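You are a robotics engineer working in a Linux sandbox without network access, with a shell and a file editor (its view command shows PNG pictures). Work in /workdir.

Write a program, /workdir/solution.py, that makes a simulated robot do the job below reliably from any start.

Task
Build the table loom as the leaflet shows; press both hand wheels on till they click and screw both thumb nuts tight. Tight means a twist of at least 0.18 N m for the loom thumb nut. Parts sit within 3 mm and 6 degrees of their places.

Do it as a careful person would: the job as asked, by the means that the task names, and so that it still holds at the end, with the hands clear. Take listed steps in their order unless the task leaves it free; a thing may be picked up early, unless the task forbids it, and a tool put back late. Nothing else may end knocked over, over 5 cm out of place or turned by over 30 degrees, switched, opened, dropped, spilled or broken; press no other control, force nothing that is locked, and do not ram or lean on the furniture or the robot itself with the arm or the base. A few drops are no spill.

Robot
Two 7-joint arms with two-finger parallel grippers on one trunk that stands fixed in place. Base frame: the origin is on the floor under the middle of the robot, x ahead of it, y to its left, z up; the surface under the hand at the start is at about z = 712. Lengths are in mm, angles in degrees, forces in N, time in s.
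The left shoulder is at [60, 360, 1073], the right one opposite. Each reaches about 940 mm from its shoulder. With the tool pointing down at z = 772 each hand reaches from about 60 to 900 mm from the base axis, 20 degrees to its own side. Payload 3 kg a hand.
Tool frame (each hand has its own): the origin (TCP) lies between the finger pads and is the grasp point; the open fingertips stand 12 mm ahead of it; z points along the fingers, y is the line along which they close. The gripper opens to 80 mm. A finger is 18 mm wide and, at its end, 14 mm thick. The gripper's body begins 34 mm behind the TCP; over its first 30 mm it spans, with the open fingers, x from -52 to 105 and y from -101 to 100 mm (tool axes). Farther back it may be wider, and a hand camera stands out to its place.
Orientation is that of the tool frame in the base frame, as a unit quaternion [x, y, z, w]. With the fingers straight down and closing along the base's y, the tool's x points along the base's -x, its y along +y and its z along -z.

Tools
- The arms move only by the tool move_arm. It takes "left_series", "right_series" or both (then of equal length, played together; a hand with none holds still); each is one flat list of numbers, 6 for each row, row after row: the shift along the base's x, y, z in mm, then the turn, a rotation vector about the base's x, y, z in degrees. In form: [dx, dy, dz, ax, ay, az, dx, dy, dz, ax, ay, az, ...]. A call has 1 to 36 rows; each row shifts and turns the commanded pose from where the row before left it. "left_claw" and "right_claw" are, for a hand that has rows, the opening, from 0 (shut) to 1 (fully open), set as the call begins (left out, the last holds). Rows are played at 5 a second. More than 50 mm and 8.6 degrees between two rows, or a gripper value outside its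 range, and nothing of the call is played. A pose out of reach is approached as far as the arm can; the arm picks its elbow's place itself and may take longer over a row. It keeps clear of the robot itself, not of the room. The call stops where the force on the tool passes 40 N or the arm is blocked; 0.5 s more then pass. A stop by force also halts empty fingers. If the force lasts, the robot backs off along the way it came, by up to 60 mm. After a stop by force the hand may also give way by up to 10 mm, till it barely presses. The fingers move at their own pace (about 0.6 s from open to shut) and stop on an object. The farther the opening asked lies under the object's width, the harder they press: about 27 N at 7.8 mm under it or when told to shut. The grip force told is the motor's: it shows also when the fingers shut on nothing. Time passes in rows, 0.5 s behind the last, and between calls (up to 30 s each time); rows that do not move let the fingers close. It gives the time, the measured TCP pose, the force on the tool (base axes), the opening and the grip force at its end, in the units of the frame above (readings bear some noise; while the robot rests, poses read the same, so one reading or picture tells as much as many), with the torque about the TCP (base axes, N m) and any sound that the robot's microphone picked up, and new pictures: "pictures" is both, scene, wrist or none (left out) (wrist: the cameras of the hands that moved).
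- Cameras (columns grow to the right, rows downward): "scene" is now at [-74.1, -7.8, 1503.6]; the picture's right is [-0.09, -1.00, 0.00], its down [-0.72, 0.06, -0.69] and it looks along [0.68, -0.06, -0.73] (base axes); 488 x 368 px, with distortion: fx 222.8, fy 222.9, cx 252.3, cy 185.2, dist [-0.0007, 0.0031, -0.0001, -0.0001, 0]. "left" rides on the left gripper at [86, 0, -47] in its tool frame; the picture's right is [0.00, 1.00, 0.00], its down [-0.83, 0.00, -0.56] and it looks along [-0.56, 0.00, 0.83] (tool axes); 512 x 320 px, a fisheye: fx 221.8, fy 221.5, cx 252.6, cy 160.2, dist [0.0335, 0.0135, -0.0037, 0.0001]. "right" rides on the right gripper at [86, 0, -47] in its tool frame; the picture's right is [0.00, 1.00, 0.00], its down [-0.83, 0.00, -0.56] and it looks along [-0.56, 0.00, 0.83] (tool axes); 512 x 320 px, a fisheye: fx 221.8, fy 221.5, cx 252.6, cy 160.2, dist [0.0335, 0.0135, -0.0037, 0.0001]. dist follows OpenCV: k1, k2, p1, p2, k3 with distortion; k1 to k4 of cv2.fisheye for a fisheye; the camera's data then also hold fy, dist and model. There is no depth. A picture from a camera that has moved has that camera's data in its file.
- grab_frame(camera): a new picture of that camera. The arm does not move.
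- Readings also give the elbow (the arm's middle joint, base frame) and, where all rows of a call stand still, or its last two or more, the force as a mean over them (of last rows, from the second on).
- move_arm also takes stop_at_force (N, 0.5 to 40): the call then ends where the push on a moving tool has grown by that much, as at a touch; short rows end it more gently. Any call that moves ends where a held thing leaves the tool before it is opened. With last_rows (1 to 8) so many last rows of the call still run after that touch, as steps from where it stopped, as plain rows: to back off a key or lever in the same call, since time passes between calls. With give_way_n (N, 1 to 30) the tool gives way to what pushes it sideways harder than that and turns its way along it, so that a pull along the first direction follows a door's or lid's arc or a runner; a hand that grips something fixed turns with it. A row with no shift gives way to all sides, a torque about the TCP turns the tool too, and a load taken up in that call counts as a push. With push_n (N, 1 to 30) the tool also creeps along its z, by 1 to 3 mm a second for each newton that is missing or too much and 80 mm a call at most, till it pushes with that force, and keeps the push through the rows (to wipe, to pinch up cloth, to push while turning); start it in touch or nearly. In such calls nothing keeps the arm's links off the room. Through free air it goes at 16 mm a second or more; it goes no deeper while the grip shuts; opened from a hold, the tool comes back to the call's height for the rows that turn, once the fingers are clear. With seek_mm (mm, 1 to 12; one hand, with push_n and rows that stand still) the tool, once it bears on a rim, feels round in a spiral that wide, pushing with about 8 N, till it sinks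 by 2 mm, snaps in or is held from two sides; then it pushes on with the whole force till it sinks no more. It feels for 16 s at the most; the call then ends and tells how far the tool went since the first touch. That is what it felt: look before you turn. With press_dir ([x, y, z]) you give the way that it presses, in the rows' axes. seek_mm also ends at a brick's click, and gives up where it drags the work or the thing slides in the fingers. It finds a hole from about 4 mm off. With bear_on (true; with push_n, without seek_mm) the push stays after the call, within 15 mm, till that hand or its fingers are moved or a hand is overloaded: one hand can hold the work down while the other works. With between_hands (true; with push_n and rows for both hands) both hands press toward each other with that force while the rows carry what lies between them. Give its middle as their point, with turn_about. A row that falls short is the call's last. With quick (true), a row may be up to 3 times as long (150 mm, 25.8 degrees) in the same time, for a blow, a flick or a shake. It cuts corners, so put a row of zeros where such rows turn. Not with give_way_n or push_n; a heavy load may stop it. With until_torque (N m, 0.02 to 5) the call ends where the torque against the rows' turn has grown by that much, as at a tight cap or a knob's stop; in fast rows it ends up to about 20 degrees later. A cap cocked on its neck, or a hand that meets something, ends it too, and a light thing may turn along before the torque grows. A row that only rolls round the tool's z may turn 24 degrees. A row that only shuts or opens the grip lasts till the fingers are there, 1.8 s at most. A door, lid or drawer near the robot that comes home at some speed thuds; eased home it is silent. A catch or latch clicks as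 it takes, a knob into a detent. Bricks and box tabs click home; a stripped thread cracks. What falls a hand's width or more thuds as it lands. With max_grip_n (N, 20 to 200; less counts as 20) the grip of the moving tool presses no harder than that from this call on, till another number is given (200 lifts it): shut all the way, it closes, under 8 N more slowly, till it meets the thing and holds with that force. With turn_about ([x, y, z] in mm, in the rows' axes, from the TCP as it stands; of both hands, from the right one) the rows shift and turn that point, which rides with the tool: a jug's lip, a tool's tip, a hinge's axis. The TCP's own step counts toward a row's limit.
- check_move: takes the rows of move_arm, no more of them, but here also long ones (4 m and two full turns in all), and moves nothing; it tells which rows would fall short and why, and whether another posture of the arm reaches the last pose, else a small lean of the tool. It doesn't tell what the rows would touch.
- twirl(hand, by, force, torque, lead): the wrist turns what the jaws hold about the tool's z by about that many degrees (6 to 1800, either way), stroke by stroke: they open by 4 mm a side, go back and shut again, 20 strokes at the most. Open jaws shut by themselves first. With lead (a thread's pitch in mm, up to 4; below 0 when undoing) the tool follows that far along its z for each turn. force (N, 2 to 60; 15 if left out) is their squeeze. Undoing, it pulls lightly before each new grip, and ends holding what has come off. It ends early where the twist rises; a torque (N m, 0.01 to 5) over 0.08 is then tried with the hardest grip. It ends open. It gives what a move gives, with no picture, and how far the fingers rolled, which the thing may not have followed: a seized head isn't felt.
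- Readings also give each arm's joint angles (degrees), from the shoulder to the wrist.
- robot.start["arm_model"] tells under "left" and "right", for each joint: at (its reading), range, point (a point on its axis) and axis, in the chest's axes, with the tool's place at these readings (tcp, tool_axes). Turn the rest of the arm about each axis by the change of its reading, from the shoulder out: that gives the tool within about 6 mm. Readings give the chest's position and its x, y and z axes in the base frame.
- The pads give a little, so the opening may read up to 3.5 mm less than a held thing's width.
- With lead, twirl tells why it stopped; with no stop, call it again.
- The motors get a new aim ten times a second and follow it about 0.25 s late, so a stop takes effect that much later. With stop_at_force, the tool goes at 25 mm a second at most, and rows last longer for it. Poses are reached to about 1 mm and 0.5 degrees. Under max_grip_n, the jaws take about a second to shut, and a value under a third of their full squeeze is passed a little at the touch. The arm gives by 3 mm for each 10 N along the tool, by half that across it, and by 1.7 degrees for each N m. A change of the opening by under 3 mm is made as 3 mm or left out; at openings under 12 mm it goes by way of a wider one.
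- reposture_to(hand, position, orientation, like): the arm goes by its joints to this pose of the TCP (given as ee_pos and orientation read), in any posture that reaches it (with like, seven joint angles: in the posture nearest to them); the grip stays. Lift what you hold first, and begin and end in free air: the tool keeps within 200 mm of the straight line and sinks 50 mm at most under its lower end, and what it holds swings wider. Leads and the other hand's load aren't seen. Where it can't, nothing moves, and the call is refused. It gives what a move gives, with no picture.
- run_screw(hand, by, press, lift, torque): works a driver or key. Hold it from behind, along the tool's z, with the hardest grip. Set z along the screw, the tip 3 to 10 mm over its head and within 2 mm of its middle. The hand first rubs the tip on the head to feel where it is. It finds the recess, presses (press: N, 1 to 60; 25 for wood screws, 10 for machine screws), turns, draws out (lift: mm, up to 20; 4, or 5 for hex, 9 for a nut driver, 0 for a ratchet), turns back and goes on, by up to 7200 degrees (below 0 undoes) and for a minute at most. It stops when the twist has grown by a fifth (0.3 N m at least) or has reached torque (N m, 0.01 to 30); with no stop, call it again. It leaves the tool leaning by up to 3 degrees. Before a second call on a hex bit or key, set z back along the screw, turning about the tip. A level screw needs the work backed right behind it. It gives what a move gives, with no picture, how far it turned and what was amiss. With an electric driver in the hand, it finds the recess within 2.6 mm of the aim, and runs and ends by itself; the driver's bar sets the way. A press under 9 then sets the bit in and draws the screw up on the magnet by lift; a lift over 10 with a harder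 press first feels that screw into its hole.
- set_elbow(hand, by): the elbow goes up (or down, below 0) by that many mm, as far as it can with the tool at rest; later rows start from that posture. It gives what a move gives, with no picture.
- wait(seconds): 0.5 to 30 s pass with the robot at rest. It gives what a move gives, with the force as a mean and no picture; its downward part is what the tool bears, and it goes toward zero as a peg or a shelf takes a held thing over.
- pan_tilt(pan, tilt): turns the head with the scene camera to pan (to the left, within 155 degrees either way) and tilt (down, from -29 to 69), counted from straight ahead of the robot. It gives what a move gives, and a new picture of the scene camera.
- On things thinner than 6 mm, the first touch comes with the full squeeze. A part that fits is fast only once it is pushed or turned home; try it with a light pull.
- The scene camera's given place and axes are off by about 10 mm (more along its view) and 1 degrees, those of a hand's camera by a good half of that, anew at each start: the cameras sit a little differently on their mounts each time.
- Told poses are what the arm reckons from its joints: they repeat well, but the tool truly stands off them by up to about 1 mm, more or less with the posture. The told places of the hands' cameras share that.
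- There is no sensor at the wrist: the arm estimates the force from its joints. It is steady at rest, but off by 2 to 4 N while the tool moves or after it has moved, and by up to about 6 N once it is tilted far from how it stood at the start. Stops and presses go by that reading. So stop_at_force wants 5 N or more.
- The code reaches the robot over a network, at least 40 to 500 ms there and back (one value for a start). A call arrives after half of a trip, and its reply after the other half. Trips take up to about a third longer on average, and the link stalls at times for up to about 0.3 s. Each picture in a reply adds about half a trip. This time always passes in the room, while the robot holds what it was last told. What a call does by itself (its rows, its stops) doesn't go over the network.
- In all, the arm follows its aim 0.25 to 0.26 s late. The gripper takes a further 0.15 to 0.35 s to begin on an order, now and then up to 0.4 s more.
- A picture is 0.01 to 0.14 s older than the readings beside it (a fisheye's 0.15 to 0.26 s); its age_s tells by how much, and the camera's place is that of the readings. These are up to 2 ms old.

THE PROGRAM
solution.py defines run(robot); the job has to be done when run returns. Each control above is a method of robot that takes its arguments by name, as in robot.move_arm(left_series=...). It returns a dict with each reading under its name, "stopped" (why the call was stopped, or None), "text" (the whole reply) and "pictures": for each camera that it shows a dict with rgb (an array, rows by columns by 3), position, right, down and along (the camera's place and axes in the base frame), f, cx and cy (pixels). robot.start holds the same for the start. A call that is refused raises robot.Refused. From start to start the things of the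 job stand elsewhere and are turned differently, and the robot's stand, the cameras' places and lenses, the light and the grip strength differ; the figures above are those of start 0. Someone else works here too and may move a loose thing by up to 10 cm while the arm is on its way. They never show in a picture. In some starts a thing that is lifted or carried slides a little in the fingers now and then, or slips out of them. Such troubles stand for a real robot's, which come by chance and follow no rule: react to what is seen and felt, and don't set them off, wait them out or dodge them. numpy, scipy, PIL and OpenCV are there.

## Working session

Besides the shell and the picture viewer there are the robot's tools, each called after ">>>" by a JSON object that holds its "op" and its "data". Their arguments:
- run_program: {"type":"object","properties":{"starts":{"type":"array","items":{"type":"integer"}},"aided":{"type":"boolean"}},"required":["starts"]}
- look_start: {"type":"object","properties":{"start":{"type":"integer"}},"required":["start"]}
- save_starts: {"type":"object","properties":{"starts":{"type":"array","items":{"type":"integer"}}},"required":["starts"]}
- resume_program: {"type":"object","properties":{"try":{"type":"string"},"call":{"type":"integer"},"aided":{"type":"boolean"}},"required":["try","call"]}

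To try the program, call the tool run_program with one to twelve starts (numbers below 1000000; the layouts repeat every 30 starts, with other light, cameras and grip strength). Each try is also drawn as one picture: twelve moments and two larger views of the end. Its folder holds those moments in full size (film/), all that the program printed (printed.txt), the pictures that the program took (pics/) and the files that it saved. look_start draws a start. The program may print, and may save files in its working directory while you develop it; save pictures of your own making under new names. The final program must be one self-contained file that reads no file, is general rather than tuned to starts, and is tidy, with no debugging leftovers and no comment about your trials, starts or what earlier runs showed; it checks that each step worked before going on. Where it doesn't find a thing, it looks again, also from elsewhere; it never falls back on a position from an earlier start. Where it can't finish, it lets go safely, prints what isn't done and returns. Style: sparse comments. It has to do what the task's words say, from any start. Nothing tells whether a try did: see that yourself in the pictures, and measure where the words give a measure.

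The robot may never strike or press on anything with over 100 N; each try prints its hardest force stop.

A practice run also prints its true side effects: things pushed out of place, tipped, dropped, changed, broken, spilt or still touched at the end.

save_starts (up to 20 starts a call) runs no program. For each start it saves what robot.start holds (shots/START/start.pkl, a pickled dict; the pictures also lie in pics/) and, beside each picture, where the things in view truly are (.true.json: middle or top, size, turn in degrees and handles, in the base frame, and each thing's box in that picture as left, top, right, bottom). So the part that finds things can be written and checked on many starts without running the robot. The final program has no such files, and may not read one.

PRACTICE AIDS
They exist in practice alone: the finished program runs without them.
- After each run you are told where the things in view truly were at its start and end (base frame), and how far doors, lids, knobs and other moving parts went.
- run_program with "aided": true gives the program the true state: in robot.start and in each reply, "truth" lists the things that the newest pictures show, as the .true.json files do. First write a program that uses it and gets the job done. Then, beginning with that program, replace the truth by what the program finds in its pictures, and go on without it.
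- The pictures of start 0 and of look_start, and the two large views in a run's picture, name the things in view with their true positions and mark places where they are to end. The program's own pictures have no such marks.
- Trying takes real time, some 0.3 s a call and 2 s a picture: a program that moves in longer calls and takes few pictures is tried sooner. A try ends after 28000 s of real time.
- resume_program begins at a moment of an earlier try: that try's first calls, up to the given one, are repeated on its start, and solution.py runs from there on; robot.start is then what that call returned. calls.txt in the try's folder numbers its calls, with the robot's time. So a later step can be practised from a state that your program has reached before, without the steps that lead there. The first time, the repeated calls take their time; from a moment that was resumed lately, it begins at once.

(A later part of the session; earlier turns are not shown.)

```bash
cd /workdir && N=14 W=170 ./S 034_start185; ls runs/034_start185 | head; cat dev/log.py
```

```text
== 034_start185  193 377.2 END cpu 68
61 !! TROUBLE the key is not as last seen
69 !! TROUBLE lost the key
69 search key key[119.3 144.7 -6.4]
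103 . r [663.3 234.4 946.0] F [-0.2 -0.8 0.3] T -0.13 w 0 stopped in row 5 (right hand): the held thing left the tool; the commanded pose is now the measured one
103 !! TROUBLE lost the side
103 search side side[-51.6 344.4 177.9]
108 straighten
120 !! TROUBLE no way to take the side
124 !! TROUBLE no way to take the side
128 !! TROUBLE no way to take the side
132 !! TROUBLE no way to take the side
136 !! TROUBLE no way to take the side
140 !! TROUBLE no way to take the side
144 !! TROUBLE no way to take the side
calls.txt
film
film.png
log.txt
pics
printed.txt
snaps.pkl
solution.py

# ================================================================ dev harness
import pickle, time, traceback
np.set_printoptions(precision=1,suppress=True,linewidth=200,sign=' ')
class D: n=0; cap=1300; watch=None; truth={}; now=[]; snaps=[]; B=None; depth=0; f=None; quiet=0; states={}
def log(*a):
    if D.f is None: D.f=open('log.txt','w')
    D.f.write('%4d %6.1f '%(D.n,D.B.link.state['time'] if D.B else 0)+' '*D.depth+' '.join(str(x) for x in a)+'\n'); D.f.flush()
def f1(v): return '['+' '.join('%.1f'%x for x in np.ravel(v))+']'
def kitp(p): return f1(apply(inv(D.B.scene.kit),p))
def terr(th):
    nm={'wheel':'hand wheel'}.get(th.kind,th.kind)
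    T=[t for t in D.now if nm in t['name']]
    if not T: return ''
    t=min(T,key=lambda t:norm(t['centre']-th.middle))
    return 'TRUE err'+f1(th.middle-t['centre'])+' yaw %.1f/%d tilt %.1f/%d'%(heading(th.pose[:3,0])%180,t['yaw']%180,angle(th.pose[:3,2],Z),t['tilt'])
_call=Link.call
def call(self,control,**k):
    D.n+=1
    if D.n>D.cap: print('CAP'); raise KeyboardInterrupt
    W=D.watch is not None and control=='move_arm' and 0.4<k.get('left_claw',k.get('right_claw',0))<0.45
    if W: k['pictures']='scene'
    r=_call(self,control,**k)
    if W:
        out=[]
        for t in r.get('truth') or []:
            c=np.array(t['centre'])-D.B.scene.kit[:3,3].round(); key=(t['name'].replace(' heddle','').split()[-1],c[0]>20,int(c[1]>40)-int(c[1]<-40)); o=D.watch.get(key,(c,t['tilt'])); D.watch[key]=o
            if 'nut' not in key[0] and (np.abs(c-o[0]).max()>1.5 or abs(t['tilt']-o[1])>3): out.append('%s%s t%d'%(key[0],c.astype(int).tolist(),t['tilt'])); D.watch[key]=c,t['tilt']
        h='left' if 'left_series' in k else 'right'
        if out: log('watch','claw' if h+'_claw' in k else 'stroke' if 'until_torque' in k else 'move','w',r[h+'_width'],'F',f1(r[h+'_wrist_force']),*out)
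    if control=='grab_frame': D.now=r.get('truth') or []
    extra=[l for l in r.get('text','').split('\n') if l and not l.startswith(('time','left_','right_','chest','head','left joint','right joint','stops so far','picture','truth'))]
    if control!='grab_frame':
        h=k.get('hand') or ('left' if 'left_series' in k else 'right')
        if extra or 'stop_at_force' in k or D.verbose:
            log('.',control,h[0],f1(r[h+'_ee_pos']),'F',f1(r[h+'_wrist_force']),'T',r[h+'_ft_torque'][2],'w',r[h+'_width'],' | '.join(extra).replace("the force on the tool changed by as much as was asked; the commanded pose now lies on the row's line, as far along as the tool got",'touch')[:260])
    return r
Link.call=call; D.verbose=False
def state():
    B=D.B; s=B.scene
    return dict(kit=s.kit,parts=[(t.kind,t.pose,t.sure,t.handled) for t in s.parts],room=[(t.kind,t.pose,t.shape.pieces) for t in s.room],
        seats=[(s.parts.index(x.part) if x.part else None,x.done,x.pose.copy()) for x in s.seats],lost=[(t.kind,t.pose) for t in s.lost],
        arms=[(a.offset,a.cast,s.parts.index(a.load) if a.load else None,a.hold,a.pose,a.width) for a in B.arms])
def restore(B,S):
    s=B.scene; s.move_kit(S['kit']@inv(s.kit)); s.parts=[]
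    for k,p,su,h in S['parts']: t=Thing(k,np.array(p)); t.sure=su; t.handled=h; s.parts.append(t)
    s.room=[Thing(k,p,Shape(pc,500 if k=='table' else 50)) for k,p,pc in S['room']]; s.lost=[Thing(*x) for x in S['lost']]
    for x,(i,d,p) in zip(s.seats,S['seats']): x.part=None if i is None else s.parts[i]; x.done=d; x.pose=p; x.fast=d and x.kind in('wheel','nut')
    for a,(o,c,l,h,_,w) in zip(B.arms,S['arms']): a.offset=o; a.cast=c; a.load=None if l is None else s.parts[l]; a.hold=a.first_hold=h; a.gripped=w
_snap=Arm.snap
def snap(self):
    v=_snap(self); v.n=D.n; D.snaps.append(dict(n=D.n,arm=self.name,truth=D.now,state=state())); return v
Arm.snap=snap
def show(x):
    if isinstance(x,Thing): return x.kind+kitp(x.middle)
    if isinstance(x,Arm): return x.name
    if isinstance(x,Move): return 'move'
    if isinstance(x,View): return 'v%d'%x.n
    if isinstance(x,np.ndarray): return f1(x[:3,3]) if x.shape==(4,4) else f1(x)
    if isinstance(x,list): return '('+','.join(show(y) for y in x[:4])+')'
    if isinstance(x,float): return '%.2f'%x
    return str(x)
def wrap(cls,name,before=True,after=None,verbose=False):
    f=getattr(cls,name,None)
    if f is None: return
    def g(self,*a,**k):
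        if before: log(name,*[show(x) for x in a],*(['%s=%s'%(q,show(x)) for q,x in k.items()]))
        D.depth+=1; v=D.verbose; D.verbose=v or verbose
        try: r=f(self,*a,**k)
        finally: D.depth-=1; D.verbose=v
        if after: log(name,'->',after(self,r,*a))
        return r
    setattr(cls,name,g)
def descr(sc,m,th,*a):
    if not m: return 'NONE'
    A=th.pose@m.reach; B=sc.kit@m.goal@m.hold; c=m.arm.chain
    return '%s c%.1f w%d o%d pick(l%d y%d m%d) put(l%d y%d m%d) hold%s %s'%(m.arm.name[0],m.cost,m.width,m.opening,leaning(A),c.split(A)[1],c.solve([A])[1][0],leaning(B),c.split(B)[1],c.solve([B])[1][0],f1(m.hold[:3,3]),m.seat or ('stage',m.goal[:3,3].round().tolist(),round(angle(m.goal[:3,2],Z))))
for n in 'survey search grasp put slide_heddles straighten carry review set_down jiggle slide'.split(): wrap(Builder,n)
wrap(Builder,'press',verbose=True); wrap(Builder,'tighten'); wrap(Builder,'screw',after=lambda s,r,a,seat,*x:seat.done,verbose=True)
wrap(Builder,'inspect',after=lambda s,r,t,*a:show(t)+' up'+f1(t.pose[2,:3])+terr(t))
wrap(Builder,'lower',False,lambda s,r,a,g,e,x:str(r)+' miss'+f1(step(g,a.pose@inv(a.hold)))+('' if r else ' !!'))
wrap(Builder,'shows_seated',False,lambda s,r,*a:str(r[0])+('' if r[0] else ' !!'))
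wrap(Builder,'hook',after=lambda s,r,*a:'touched !!' if r else 'free',before=False)
_ti=Builder.tighten
def tighten(self,seat):
    D.watch={} if 'truth' in self.link.state else None
    try: return _ti(self,seat)
    finally: D.watch=None; log('turned',seat.turned)
Builder.tighten=tighten
_ms=Arm.misses
def misses(self,goal):
    r=_ms(self,goal)
    if r and norm(step(self.aim,goal))<1: log('!! misses',self.name,f1(step(goal,self.pose)),f1(self.reading('joint angles')))
    return r
Arm.misses=misses
wrap(Builder,'discover',False,lambda s,r,k,*a:' '.join(show(t) for t in s.scene.parts if t.kind==k))
wrap(Scene,'plan',False,descr)
_un=Builder.unwind
def unwind(self,arm):
    q=arm.reading('joint angles'); p=arm.chain.solve([arm.pose])[0][0]
    if np.abs(q-p).max()>45 or arm.cramped: log('wound',arm.name,arm.cramped,q.round().tolist(),p.round().tolist())
    return _un(self,arm)
Builder.unwind=unwind
_g=Builder.gauge
def gauge(self,arm,near):
    D.quiet+=1; D.marks=[]; h=arm.hold
    try: r=_g(self,arm,near)
    finally: D.quiet-=1
    log('gauge',arm.load.kind,'v%d'%D.n,'marks',' '.join('%.2f'%m for m in D.marks),f1(step(inv(h),inv(arm.hold))),'' if r else 'MOVED','SLID'*bool(arm.slid),terr(arm.load.at(arm.pose@inv(arm.hold))))
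    return r
Builder.gauge=gauge; D.marks=[]
_hi=home_in
def home_in(views,thing,others):
    D.quiet+=1
    try: r=_hi(views,thing,others)
    finally: D.quiet-=1
    if r[0]>.55: log('home_in',show(views),show(thing),show(r[1]),'mark %.2f'%r[0],terr(r[1]))
    return r
_adv=Builder.advance
def advance(self,seat):
    log('=====',seat,'cpu %.0f'%time.process_time()); D.states[D.n]=state()
    if STOP and STOP in str(seat): raise KeyboardInterrupt
    return _adv(self,seat)
Builder.advance=advance
_tr=Trouble.__init__
def tinit(self,*a): _tr(self,*a); log('!! TROUBLE',*a)
Trouble.__init__=tinit
_track=track
def track(views,thing,others,spread,tries=400,frame=None):
    r=_track(views,thing,others,spread,tries,frame)
    D.marks.append(r[1])
    if not D.quiet:
        F=shift(thing.middle) if frame is None else frame
        log('track',thing.kind,show(views),'mark %.2f'%r[1],f1(step(np.eye(4),inv(F)@r[0].pose@inv(thing.pose)@F)),terr(r[0]))
    return r
_ident=identify
def identify(kind,spot,views,*a,**k):
    D.quiet+=1
    try: r=_ident(kind,spot,views,*a,**k)
    finally: D.quiet-=1
    if r: log('identify',show(views),show(r[0][1]),'mark %.2f rival %.2f'%(r[0][0],max([m for m,t in r if not alike(t,r[0][1])],default=0)),'up',f1(r[0][1].pose[2,:3]))
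    return r
_mk=Scene.move_kit
def move_kit(self,move):
    K=self.kit; _mk(self,move)
    if D.B: log('kit',f1(self.kit[:3,3]),'yaw %.2f'%heading(self.kit[:3,0]),'by',f1(step(K,self.kit)[:3]))
Scene.move_kit=move_kit
_init=Builder.__init__
def init(self,robot):
    if RESUME: robot.start.setdefault('arm_model',AM)
    _init(self,robot); D.B=self
    if RESUME:
        import base64
        D.n,S=pickle.loads(base64.b64decode(RESUME)); restore(self,S); self.survey=lambda:None
Builder.__init__=init
_run=run
def run(robot):
    try: _run(robot)
    except KeyboardInterrupt: pass
    except Exception: log(traceback.format_exc()); print(traceback.format_exc()[-600:])
    finally:
        log('END cpu %.0f'%time.process_time()); pickle.dump((D.snaps,D.states),open('snaps.pkl','wb'))
```

```bash
cd /workdir && W=200 ./L 034_start185 88 122
```

```text
88 . l [654.5 -106.3 836.2] F [-0.6 -0.3 0] w 12.0 
89 . l [654.5 -102.7 836.6] F [-1.9 -1.5 0.2] w 12.0 
90 . l [655.0 -109.0 831.4] F [0.5 -0.8 -0.9] w 12.0 
90 hook -> free
91 . l [654.6 -109.6 827.7] F [-0.5 -2.6 1.2] w 12.0 touch
91 lower -> True miss[-0.2 0.2 0.4 0 0.2 0]
94 track side (v94) mark 0.86 [0 -0.3 0.1 0 0.1 0.1] TRUE err[-0.5 -1.1 1.5] yaw 89.8/90 tilt 0.1/0
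94 track side (v94) mark 0.82 [0 -0.5 2.8 -0.1 0.2 0.1] TRUE err[-0.5 -1.3 4.2] yaw 89.9/90 tilt 0.2/0
94 shows_seated -> True
94 ===== far side
94 carry side[-49.9 343.5 51.3] (far side)
94 plan -> r c1.9 w12 o28 pick(l29 y0 m12) put(l29 y89 m25) hold[0 0 92.0] far side
94 grasp side[-49.9 343.5 51.3] move
98 track side (v98) mark 1.01 [-1.6 1.3 -0.1 -0.1 -0.2 0.1] TRUE err[-1.6 -0.2 0.6] yaw 0.1/0 tilt 0.2/0
100 . r [663.2 234.3 819.4] F [-0.6 -0.8 0.5] w 27.5 
102 . r [662.7 234.1 844.8] F [-0.9 0.6 -0.1] w 12.0 
102 put right [60.0 0 0] [0 0 17.0]
103 . r [663.3 234.4 946.0] F [-0.2 -0.8 0.3] w 0 the held thing left the tool
103 !! TROUBLE lost the side
103 ===== far side
103 search side side[-51.6 344.4 177.9]
108 home_in (v108,v105) side[-49.0 431.0 -3.0] side[-48.8 434.2 -1.6] mark 1.14 TRUE err[-0.4 -0.8 1.4] yaw 176.7/177 tilt 101.1/100
108 home_in (v108,v105) side[-61.0 431.0 -3.0] side[-48.8 434.2 -1.6] mark 1.14 TRUE err[-0.4 -0.8 1.4] yaw 176.7/177 tilt 101.1/100
108 discover -> side[-60.0 0 56.5] side[-48.8 434.2 -1.6]
108 straighten
112 . r [655.5 -109.3 851.1] F [-0.9 -0.6 1.2] w 69.5 
115 carry side[-48.8 434.2 -1.6] (far side)
115 inspect side[-48.8 434.2 -1.6]
118 track side (v118) mark 1.08 [-0.4 -0.3 -0.7 0.3 -0.2 0] TRUE err[-0.9 -1.7 0.9] yaw 176.7/177 tilt 100.7/100
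120 track side (v118,v120) mark 1.12 [0 0 -0.5 0.4 -0.2 0] TRUE err[-0.7 -1.8 0.9] yaw 176.7/177 tilt 100.7/100
120 inspect -> side[-48.7 434.2 -2.1] up[0.1 1.0 -0.2]TRUE err[-0.7 -1.8 0.9] yaw 176.7/177 tilt 100.7/100
120 plan -> NONE
120 slide_heddles side[-48.7 434.2 -2.1]
120 !! TROUBLE no way to take the side
120 ===== far side
120 carry side[-48.7 434.2 -2.1] (far side)
120 inspect side[-48.7 434.2 -2.1]
122 track side (v122) mark 1.08 [0 0.1 0 0 0 0] TRUE err[-0.6 -1.5 0.8] yaw 176.7/177 tilt 100.7/100
```

View /workdir/runs/034_start185/film.png

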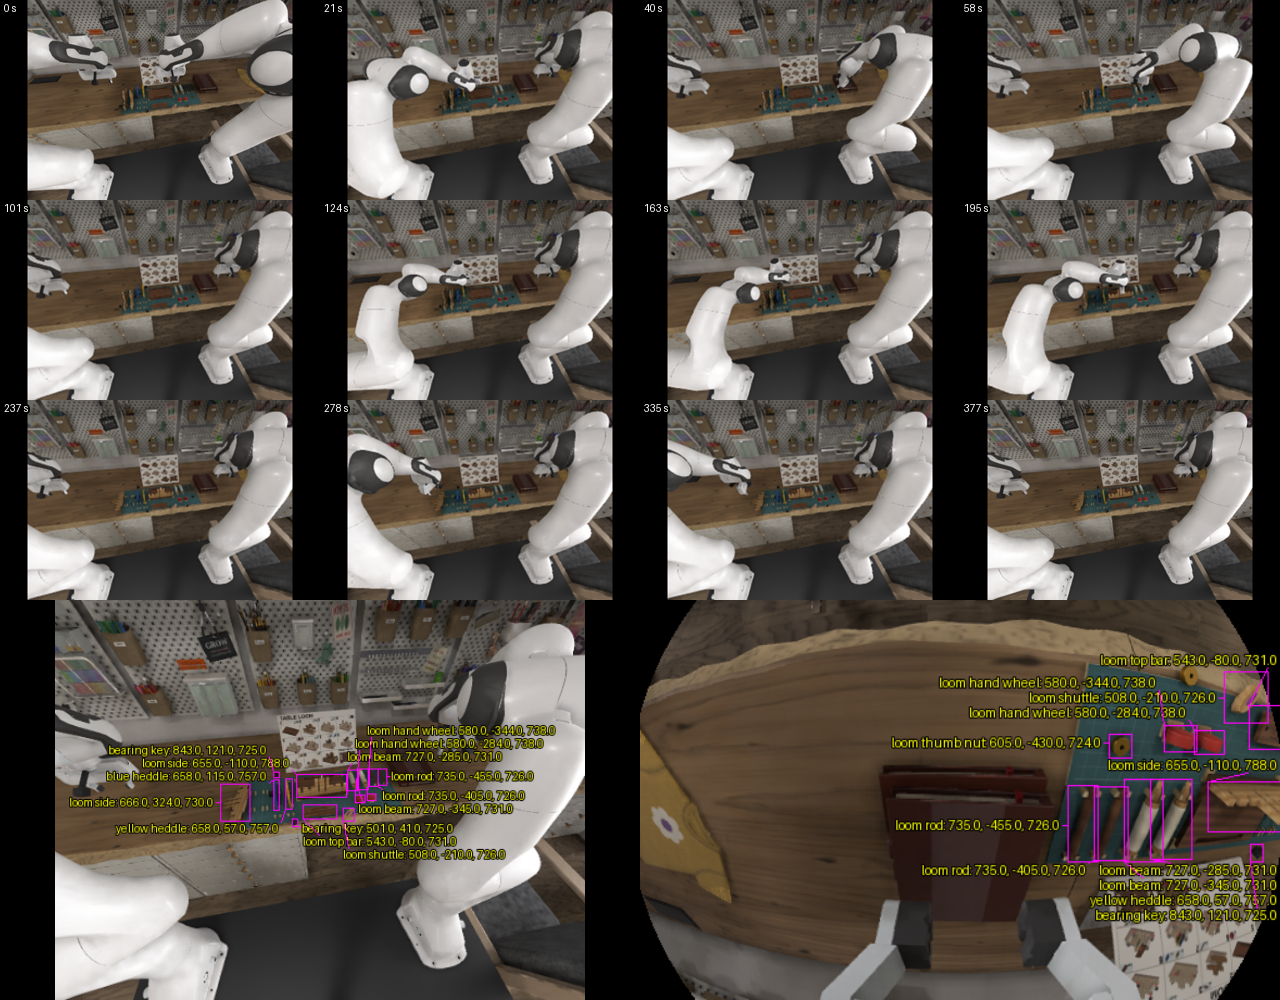

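```bash
cd /workdir && cat dev/t35.py; python3 dev/t35.py 034 | cut -c1-200; python3 dev/t35.py 032 | cut -c1-200
```

```text
import glob,re,sys
for f in sorted(glob.glob('runs/%s*/log.txt'%sys.argv[1])):
    L=open(f).read().split('\n'); out=[]
    for i,l in enumerate(L):
        if 'screw ->' in l:
            t=[re.search(r' T (\S+) w (\S+)',x) for x in L[i-8:i] if 'move_arm' in x][-5:]
            out.append(l.split()[-1][0]+' '+' '.join('%s/%s'%(m[1],m[2]) for m in t)+' fall %.2f'%(float(t[-2][1])-float(t[-1][1])))
        if ' turned ' in l and out: out[-1]+=' @'+l.split()[-1]
    for o in out: print(f[-11:-8],o)
175 T 0.02/34.5 0.01/23.5 0.12/23.5 0.46/23.5 0.09/34.5 fall 0.37 @2133
175 T 0.18/24.9 0.1/24.6 0.15/23.5 0.43/23.5 -0.02/34.5 fall 0.45 @2178
176 T 0.14/23.4 0.15/23.4 0.3/23.4 0.45/23.7 0.0/33.6 fall 0.45 @2145
176 T 0.11/23.4 0.23/23.4 0.3/23.4 0.51/23.7 0.12/33.6 fall 0.39 @2160
177 T -0.29/23.5 -0.02/23.5 -0.05/23.5 0.38/23.5 0.11/33.6 fall 0.27 @2148
177 T -0.02/33.9 -0.12/33.9 -0.09/24.4 0.21/25.2 0.06/34.2 fall 0.15 @2151
178 T -0.24/23.5 -0.04/23.5 0.15/23.5 0.3/23.8 -0.13/33.6 fall 0.43 @2148
178 T -0.31/34.4 -0.25/34.4 -0.09/23.5 0.22/23.5 -0.03/33.6 fall 0.25 @2139
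179 T -0.05/23.5 -0.11/23.5 0.14/23.5 0.41/23.5 0.16/34.3 fall 0.25 @2127
179 T 0.14/23.5 0.22/23.5 0.25/24.0 0.09/25.0 -0.09/34.1 fall 0.18 @2163
181 T 0.24/34.3 0.16/34.3 0.27/23.4 0.44/23.4 0.19/33.5 fall 0.25 @2139
181 T 0.18/34.3 0.26/23.4 0.35/23.4 0.58/23.4 0.16/34.6 fall 0.42 @2151
182 T 0.08/34.4 0.07/34.4 0.06/23.7 0.21/24.1 -0.09/34.0 fall 0.30 @2151
182 T 0.02/23.3 0.03/23.3 0.16/23.3 0.52/23.7 0.0/34.4 fall 0.52 @2145
186 T 0.12/34.4 0.23/24.0 0.36/24.0 0.28/24.8 -0.03/34.0 fall 0.31 @2151
186 T -0.02/34.4 0.01/34.4 0.09/24.0 0.4/23.6 0.09/33.6 fall 0.31 @2139
188 T 0.25/34.3 0.09/34.3 0.19/23.6 0.4/23.6 -0.05/33.7 fall 0.45 @2148
188 T 0.1/23.5 0.12/23.5 0.22/23.5 0.4/23.5 0.06/34.3 fall 0.34 @2148
189 T -0.06/23.4 0.15/23.4 0.28/23.4 0.32/23.4 -0.08/33.5 fall 0.40 @2148
189 T -0.02/34.6 0.1/23.7 0.12/23.7 0.52/23.7 -0.07/33.5 fall 0.59 @2151
194 T 0.09/33.7 0.07/33.7 0.15/23.7 0.28/23.7 -0.05/33.7 fall 0.33 @1419
194 T 0.23/33.5 0.13/33.5 0.26/24.1 0.36/25.0 0.03/33.9 fall 0.33 @2208
153 T -0.02/34.6 0.1/23.7 0.29/23.7 0.39/24.6 0.14/34.6 fall 0.25 @2151
153 T 0.03/23.4 0.16/23.4 0.2/23.4 0.36/24.0 0.01/33.9 fall 0.35 @2163
154 T -0.03/23.6 0.0/23.6 0.09/23.6 0.32/23.6 -0.04/34.6 fall 0.36 @2145
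154 T 0.06/34.6 0.08/23.6 0.13/23.6 0.37/23.6 0.01/34.6 fall 0.36 @2136
157 T 0.21/34.3 0.15/23.5 0.07/23.5 0.41/23.5 -0.04/34.3 fall 0.45 @2151
157 T -0.06/34.3 0.1/23.8 0.18/23.8 0.24/24.5 -0.04/34.3 fall 0.28 @2163
160 T -0.17/23.5 0.16/23.5 -0.07/23.5 0.23/23.5 -0.2/34.5 fall 0.43 @2148
160 T -0.14/23.5 0.04/23.5 0.11/23.5 0.33/23.5 -0.08/34.5 fall 0.41 @2145
165 T -0.07/34.6 0.0/23.4 -0.05/23.4 0.27/23.4 -0.08/34.6 fall 0.35 @2136
165 T 0.16/23.4 0.13/23.4 0.2/23.4 0.26/24.4 -0.02/34.3 fall 0.28 @2160
169 T 0.03/34.5 0.11/23.7 0.3/23.7 0.28/24.4 -0.05/34.5 fall 0.33 @2151
169 T -0.06/23.5 0.12/23.5 0.12/23.5 0.28/23.5 -0.09/33.5 fall 0.37 @2145
170 T 0.06/33.5 0.15/33.5 0.17/24.2 0.43/25.1 0.13/33.8 fall 0.30 @2151
170 T -0.03/34.4 0.21/34.4 0.25/23.6 0.52/23.6 0.12/33.8 fall 0.40 @2139
171 T -0.01/34.4 0.06/34.4 0.12/23.8 0.43/23.8 0.05/33.6 fall 0.38 @2139
171 T 0.16/34.4 0.1/34.4 0.19/23.8 0.5/24.1 0.13/34.0 fall 0.37 @2160
172 T -0.03/33.5 -0.02/23.4 0.18/23.8 0.34/23.4 0.1/33.5 fall 0.24 @2136
172 T 0.03/33.5 0.07/23.8 0.12/23.8 0.3/23.8 0.02/33.5 fall 0.28 @2151
173 T 0.15/23.6 0.17/23.6 0.4/23.6 0.49/24.6 0.22/34.5 fall 0.27 @2163
173 T 0.13/33.4 0.05/23.6 0.22/23.6 0.6/23.6 0.23/33.6 fall 0.37 @2136
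174 T -0.08/34.4 -0.08/23.3 0.05/23.3 0.28/23.3 -0.07/34.4 fall 0.35 @2151
174 T 0.06/34.4 0.09/34.4 0.2/23.9 -0.01/24.8 -0.27/33.8 fall 0.26 @2157
```

```bash
cd /workdir && cat dev/t34.py | head -30; python3 dev/t34.py | tail -50 | cut -c1-170; sed -n '/^class Thing/,/^def /p' src/a_geom.py src/b_parts.py | head -50
```

```text
import glob,re,collections,sys
st=collections.defaultdict(lambda:[0,0,0]); per=collections.Counter()
for f in sorted(glob.glob('runs/0[23]*_start*/log.txt')):
    if int(f[5:8])<20 or int(f[5:8]) in (22,25,26,28,29,30,31): continue
    cur=None; kind=None; ev=[]
    for l in open(f):
        m=re.search(r' carry ([a-z ]+)\[',l)
        if m: kind=m[1]; cur=None
        m=re.search(r'plan -> .* w(\d+) .*hold\[(\S+) (\S+) (\S+)\]',l)
        if m: cur=(kind,int(m[1]),round(float(m[4]))) if kind in('wheel','rod','beam','bar','shuttle') else (kind,int(m[1]),0); st[cur][0]+=1
        if cur and ('left the tool' in l or 'nearly' in l or 'TROUBLE lost' in l): st[cur][1]+=1; ev.append(kind); cur=None
        m=re.search(r'gauge .* marks .*\[(\S+) (\S+) (\S+) ',l)
        if cur and 'MOVED' in l: st[cur][2]+=1; ev.append('~'+kind)
    if ev: print(f[5:-8],*ev)
for k in sorted(st,key=str): print(k,st[k])
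024_start90 ~key
027_start120 ~bar ~bar ~bar ~bar ~bar ~bar ~bar ~bar ~bar
027_start123 ~key ~key ~key ~key nut
027_start124 ~key ~key
027_start127 key key rod ~yellow heddle ~yellow heddle ~yellow heddle
027_start130 key ~key ~key ~key ~key ~key
027_start131 key key ~key ~blue heddle ~blue heddle ~blue heddle
027_start132 key beam ~key
027_start134 beam wheel wheel ~key ~key ~key ~key ~key ~key ~key
027_start138 ~side ~side
032_start150 key wheel wheel wheel wheel wheel wheel
032_start153 ~key ~key ~shuttle ~key ~key
032_start154 ~key ~key shuttle
032_start157 key ~key ~key ~key rod ~bar nut
032_start160 ~key ~key ~blue heddle ~blue heddle
032_start169 key rod
032_start172 ~yellow heddle ~yellow heddle
032_start173 key
032_start174 ~key ~key
034_start176 ~blue heddle ~blue heddle
034_start177 nut
034_start178 ~rod
034_start182 ~key
034_start185 key side
034_start186 key ~rod ~yellow heddle ~yellow heddle
034_start188 key ~key ~key ~key ~key wheel ~yellow heddle ~yellow heddle yellow heddle ~yellow heddle ~yellow heddle ~yellow heddle ~yellow heddle
034_start189 ~blue heddle ~blue heddle
034_start194 ~key blue heddle ~blue heddle ~blue heddle ~blue heddle ~blue heddle ~blue heddle ~bar
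('bar', 52, 3) [55, 1, 11]
('bar', 52, 9) [1, 0, 0]
('beam', 25, 3) [2, 0, 0]
('beam', 25, 6) [124, 2, 0]
('blue heddle', 9, 0) [58, 1, 14]
('key', 18, 0) [308, 11, 15]
('key', 26, 0) [109, 7, 33]
('key', 9, 0) [6, 0, 0]
('nut', 24, 0) [107, 6, 1]
('rod', 15, 9) [107, 3, 30]
('shuttle', 22, 12) [50, 2, 2]
('shuttle', 22, 9) [6, 0, 1]
('side', 12, 0) [140, 5, 15]
('wheel', 39, -4) [1, 0, 0]
('wheel', 39, 0) [7, 3, 0]
('wheel', 39, 1) [1, 0, 0]
('wheel', 39, 4) [1, 0, 0]
('wheel', 39, 5) [68, 1, 1]
('wheel', 39, 7) [2, 0, 0]
('wheel', 39, 8) [50, 5, 0]
('yellow heddle', 9, 0) [60, 1, 13]
(None, 9, 0) [2, 0, 0]
class Thing:
    def __init__(self, kind, pose, shape=None):
        self.kind, self.pose, self.shape = kind, pose, shape or SHAPES[kind]
        self.sure, self.handled, self.setbacks, self.origin = True, 0, 0, pose

    @property
    def middle(self):
        return apply(self.pose, self.shape.middle)

    @property
    def boxes(self):
        return self.shape.boxes.at(self.pose)

    def at(self, pose):
        return Thing(self.kind, pose, self.shape)

    def hides(self, eye, points, grow):
        back = inv(self.pose)
        return self.shape.hides(apply(back, eye), apply(back, points), grow)


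# ---------------------------------------------------------------- the kit
# The kit's frame lies in the middle of the loom base's top, x along the beams, away from their stubs.

MAT_Z, TABLE_Z = -14.0, -20.0
MAT_X, MAT_Y = (-205.0, 105.0), (-380.0, 380.0)


def tooth(x0, x1, z0, z1, lead0=2.0, lead1=2.0):
```

```bash
cd /workdir && for r in 034_start176 034_start189 034_start186; do n=$(grep -m1 "heddle does not go in" runs/$r/log.txt | awk '{print $1}'); echo "== $r $n"; W=170 ./L $r $((n-17)) $((n)) ; done
```

```text
== 034_start176 389
373 track blue heddle (v373) mark 2.05 [0 0.8 0.1 0.1 -0.3 -0.1] TRUE err[-0.9 0 1.0] yaw 179.9/90 tilt 0.3/0
375 . l [740.4 116.1 794.1] F [1.7 -1.8 1.0] w 25.0 
377 . l [740.0 116.2 818.9] F [0.8 -2.1 -3.1] w 9.3 
377 put left [0 16.0 20.0] [0 0 88.0]
381 gauge blue heddle v381 marks 1.95 1.94 1.95 [0 -0.6 -0.4 1.0 0 0]   TRUE err[-0.2 -0.4 0.4] yaw 0.1/90 tilt 0.9/1
383 gauge blue heddle v383 marks 1.94 1.89 1.92 [0.1 0.3 -0.3 0 0 0]   TRUE err[-0.3 -0.2 1.1] yaw 0/90 tilt 0.2/0
384 . l [719.7 -94.8 916.3] F [0.6 -0.4 -0.8] w 9.3 
385 . l [719.8 -94.6 908.1] F [0.1 -1.7 -0.3] w 9.3 
386 . l [723.7 -94.6 907.9] F [0.6 -1.5 -0.6] w 9.3 
387 . l [717.9 -95.0 904.0] F [2.1 -1.2 -1.0] w 9.3 
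387 hook -> free
388 . l [718.3 -94.4 841.9] F [0.1 -2.2 0.7] w 9.3 touch
388 lower -> False miss[1.4 0.6 13.9 0.1 -0.1 0.2] !!
389 . l [718.1 -94.3 915.3] F [1.5 -1.1 -2.2] w 9.3 
389 !! TROUBLE the blue heddle does not go in
389 set_down left [22.8 225.2 -14.3]
389 put left [22.8 225.2 -14.3] [0 0 25.0] exact=False
== 034_start189 446
430 track blue heddle (v430) mark 1.84 [-0.6 -0.7 0 0.6 -0.3 0] TRUE err[0.6 0.7 1.7] yaw 180.0/90 tilt 0.6/0
432 . r [657.7 115.6 795.7] F [1.0 0.2 -0.8] w 25.5 
434 . r [657.4 116.2 820.4] F [0 1.5 -1.0] w 9.4 
434 put right [0 16.0 20.0] [0 0 88.0]
438 gauge blue heddle v438 marks 2.04 2.00 2.06 [0 0.6 -0.1 -0.7 0 -0.1]   TRUE err[0.7 0.6 1.7] yaw 0.2/90 tilt 0.7/1
440 gauge blue heddle v440 marks 2.04 2.01 2.01 [0.1 0.2 0.2 0 0 0]   TRUE err[1.3 0.6 1.7] yaw 0.2/90 tilt 0.1/0
441 . r [720.6 -92.3 918.1] F [-0.5 -1.2 -2.8] w 9.4 
442 . r [720.8 -92.7 909.7] F [-0.6 -1.4 -1.5] w 9.4 
443 . r [724.7 -92.8 910.1] F [-0.2 -0.5 -0.5] w 9.4 
444 . r [719.7 -92.6 906.5] F [0 -1.4 -0.8] w 9.4 
444 hook -> free
445 . r [719.6 -93.0 843.3] F [-1.6 0.2 -1.6] w 9.4 touch
445 lower -> False miss[1.2 0.3 13.8 0 0 -0.2] !!
446 . r [719.5 -92.7 917.3] F [-0.6 0.3 -1.9] w 9.4 
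446 !! TROUBLE the blue heddle does not go in
446 set_down right [-59.8 225.4 -13.6]
446 put right [-59.8 225.4 -13.6] [0 0 25.0] exact=False
== 034_start186 440
424 track yellow heddle (v424) mark 2.08 [-1.4 0.6 0.1 0.2 -0.1 -0.2] TRUE err[-0.6 -0.6 0.7] yaw 180.0/90 tilt 0/0
426 . r [740.4 59.0 793.7] F [-1.9 -0.1 0.4] w 25.6 
428 . r [740.6 59.3 818.1] F [-0.7 0.4 -0.6] w 9.6 
428 put right [0 -16.0 20.0] [0 0 88.0]
432 gauge yellow heddle v432 marks 1.69 1.70 1.72 [-0.2 0.1 0 0.2 0 0.1]   TRUE err[-0.5 0.2 -0.1] yaw 0.1/90 tilt 0.1/1
434 gauge yellow heddle v434 marks 1.63 1.65 1.68 [0 0.1 0.1 -0.1 0 0]   TRUE err[-0.5 0.2 0.5] yaw 0.1/90 tilt 0.1/0
435 . r [719.5 -125.9 917.4] F [-1.4 1.1 -0.2] w 9.6 
436 . r [719.8 -126.1 908.8] F [-1.5 0.5 -0.4] w 9.6 
437 . r [723.7 -126.2 909.1] F [-2.8 0.2 -0.6] w 9.6 
438 . r [718.2 -125.7 905.2] F [-1.0 0.5 -1.7] w 9.6 
438 hook -> free
439 . r [717.9 -125.8 840.1] F [-0.6 0 0] w 9.6 touch
439 lower -> False miss[0.4 0.9 11.2 0.4 0.2 0.2] !!
440 . r [718.2 -125.9 917.2] F [-0.4 0.9 -0.5] w 9.6 
440 !! TROUBLE the yellow heddle does not go in
440 set_down right [23.3 170.0 -15.3]
440 put right [23.3 170.0 -15.3] [0 0 25.0] exact=False
```

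```bash
cd /workdir && for r in runs/03[24]*/; do grep -A12 "lower -> False" $r/log.txt | grep -A8 -B2 "heddle does not go" | grep -E "lower|gauge" | head -4 | sed "s|^|${r:14:3}|" | tr -s ' ' | cut -c1-170; done; echo; grep -h -B1 "lower -> True" runs/03[24]*/log.txt | grep -A1 "w 9\.[0-9]" | grep lower | awk '{print $6,$7,$8}' | tr '\n' ';' | cut -c1-1500
```

```text
160 403 644.5 lower -> False miss[1.4 -0.7 13.8 -0.0 0.1 -0.0] !!
160 408 653.0 gauge blue heddle v408 marks 2.06 2.04 2.06 [-0.2 -0.1 -0.4 0.0 0.1 -0.0] MOVED SLID TRUE err[-0.2 0.9 0.8] yaw 179.8/90 tilt 0.5/0
160 410 654.6 gauge blue heddle v410 marks 1.99 1.97 1.98 [-0.1 -0.1 0.0 0.1 0.0 -0.1] MOVED SLID TRUE err[-0.6 0.8 1.0] yaw 0.3/90 tilt 0.3/0
172 431 852.2 lower -> False miss[1.2 -0.6 13.5 -0.2 0.0 -0.0] !!
172 436 862.1 gauge yellow heddle v436 marks 1.81 1.84 1.91 [-0.1 0.1 -0.3 0.0 0.0 -0.2] MOVED SLID TRUE err[0.8 -0.7 1.8] yaw 0.1/90 tilt 0.3/0
172 438 864.4 gauge yellow heddle v438 marks 1.87 1.85 1.93 [-0.2 -0.4 -0.1 0.1 0.0 0.0] MOVED SLID TRUE err[0.7 -1.0 1.6] yaw 0.1/90 tilt 0.4/0
176 388 740.2 lower -> False miss[1.4 0.6 13.9 0.1 -0.1 0.2] !!
176 393 749.5 gauge blue heddle v393 marks 1.89 1.85 1.87 [-0.1 0.1 0.3 -0.1 -0.1 0.1] MOVED SLID TRUE err[-0.8 -0.4 1.1] yaw 179.8/90 tilt 0.5/0
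176 395 751.6 gauge blue heddle v395 marks 1.77 1.71 1.74 [-0.2 0.2 -0.3 -0.1 -0.0 -0.1] MOVED SLID TRUE err[0.2 0.1 0.5] yaw 0.3/91 tilt 0.6/0
186 439 863.7 lower -> False miss[0.4 0.9 11.2 0.4 0.2 0.2] !!
186 444 873.7 gauge yellow heddle v444 marks 1.88 1.86 1.90 [-0.3 -0.3 -0.7 0.2 -0.0 0.1] MOVED SLID TRUE err[-0.6 -0.6 0.2] yaw 0.1/90 tilt 0.1/0
186 446 875.8 gauge yellow heddle v446 marks 1.81 1.80 1.84 [0.5 0.2 0.2 -0.1 0.0 0.0] MOVED SLID TRUE err[-0.9 -0.3 0.4] yaw 0.0/90 tilt 0.0/0
188 629 1174.7 lower -> False miss[-0.6 -0.2 14.2 -0.0 -0.3 -0.0] !!
188 634 1186.7 gauge yellow heddle v634 marks 1.95 1.96 1.95 [0.9 0.2 0.3 -0.1 0.0 -0.1] MOVED SLID TRUE err[0.1 0.5 0.7] yaw 0.1/90 tilt 0.3/0
188 636 1188.1 gauge yellow heddle v636 marks 1.96 1.95 1.97 [-0.2 0.0 -0.1 -0.1 -0.0 -0.1] MOVED SLID TRUE err[0.3 0.3 1.3] yaw 0.2/90 tilt 0.2/0
188 638 1192.2 lower -> True miss[0.4 0.4 0.2 0.2 -0.0 -0.1]
189 445 849.9 lower -> False miss[1.2 0.3 13.8 0.0 -0.0 -0.2] !!
189 450 859.7 gauge blue heddle v450 marks 1.94 1.91 1.94 [-0.2 -0.5 -0.0 0.4 0.0 0.0] MOVED SLID TRUE err[0.3 0.3 1.0] yaw 0.3/90 tilt 1.1/1
189 452 861.7 gauge blue heddle v452 marks 1.82 1.78 1.81 [0.2 -0.3 0.3 0.1 -0.0 -0.0] MOVED SLID TRUE err[0.1 0.3 0.6] yaw 179.8/90 tilt 0.8/0
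189 454 866.2 lower -> True miss[1.0 -0.5 -0.1 -0.2 0.0 0.3]
194 411 860.5 lower -> False miss[0.6 -0.2 13.4 -0.2 0.3 0.1] !!
194 416 870.9 gauge blue heddle v416 marks 1.99 1.94 1.99 [-0.2 0.3 -0.1 -0.1 -0.0 -0.1] MOVED SLID TRUE err[0.3 0.5 0.9] yaw 180.0/90 tilt 0.4/0
194 418 873.6 gauge blue heddle v418 marks 2.00 1.94 1.97 [-0.0 -0.3 -0.3 0.0 -0.0 -0.1] MOVED SLID TRUE err[0.3 0.5 1.4] yaw 0.0/90 tilt 0.5/1

miss[0.3 -0.5 0.2;miss[1.2 0.1 -0.1;miss[1.8 -0.1 0.2;miss[1.6 0.1 0.9;miss[0.7 -0.2 0.5;miss[0.7 0.1 0.3;miss[0.7 -0.1 0.8;miss[1.4 -0.6 1.1;miss[1.9 -0.1 -0.2;miss[0.6 -0.4 0.5;miss[1.4 0.2 -0.7;miss[1.4 -0.1 0.1;miss[1.1 -0.0 0.8;miss[1.1 -0.4 0.2;miss[1.2 0.4 0.5;miss[1.2 -0.1 -0.1;miss[1.4 0.3 0.1;miss[0.4 -0.4 0.3;miss[0.8 0.3 0.7;miss[0.7 -0.4 0.9;miss[1.9 0.4 -0.1;miss[1.1 0.4 -0.3;miss[0.8 -0.8 0.5;miss[1.1 0.5 -0.3;miss[0.9 -0.0 0.6;miss[0.7 0.5 0.3;miss[0.7 -0.1 0.9;miss[1.0 -0.2 0.4;miss[1.1 0.5 -0.0;miss[1.0 -0.2 0.2;miss[1.3 0.2 0.3;miss[0.9 -0.3 0.1;miss[0.8 0.2 -1.8;miss[1.1 0.4 0.5;miss[1.5 0.9 0.6;miss[0.7 -0.1 0.6;miss[-0.2 0.2 0.4;miss[1.1 0.4 0.3;miss[1.4 0.3 0.7;miss[1.5 0.2 -0.2;miss[1.0 0.4 0.5;miss[1.2 0.3 -0.3;miss[1.0 -0.3 0.3;miss[0.4 0.4 0.2;miss[0.7 0.2 0.7;miss[0.7 -0.0 4.4;miss[1.6 -0.0 -0.4;miss[1.0 -0.5 -0.1;miss[0.8 0.4 -0.6;miss[1.4 0.7 0.9;miss[0.8 -0.5 0.6;miss[1.0 -0.5 0.8;miss[0.9 -0.5 0.6;
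```

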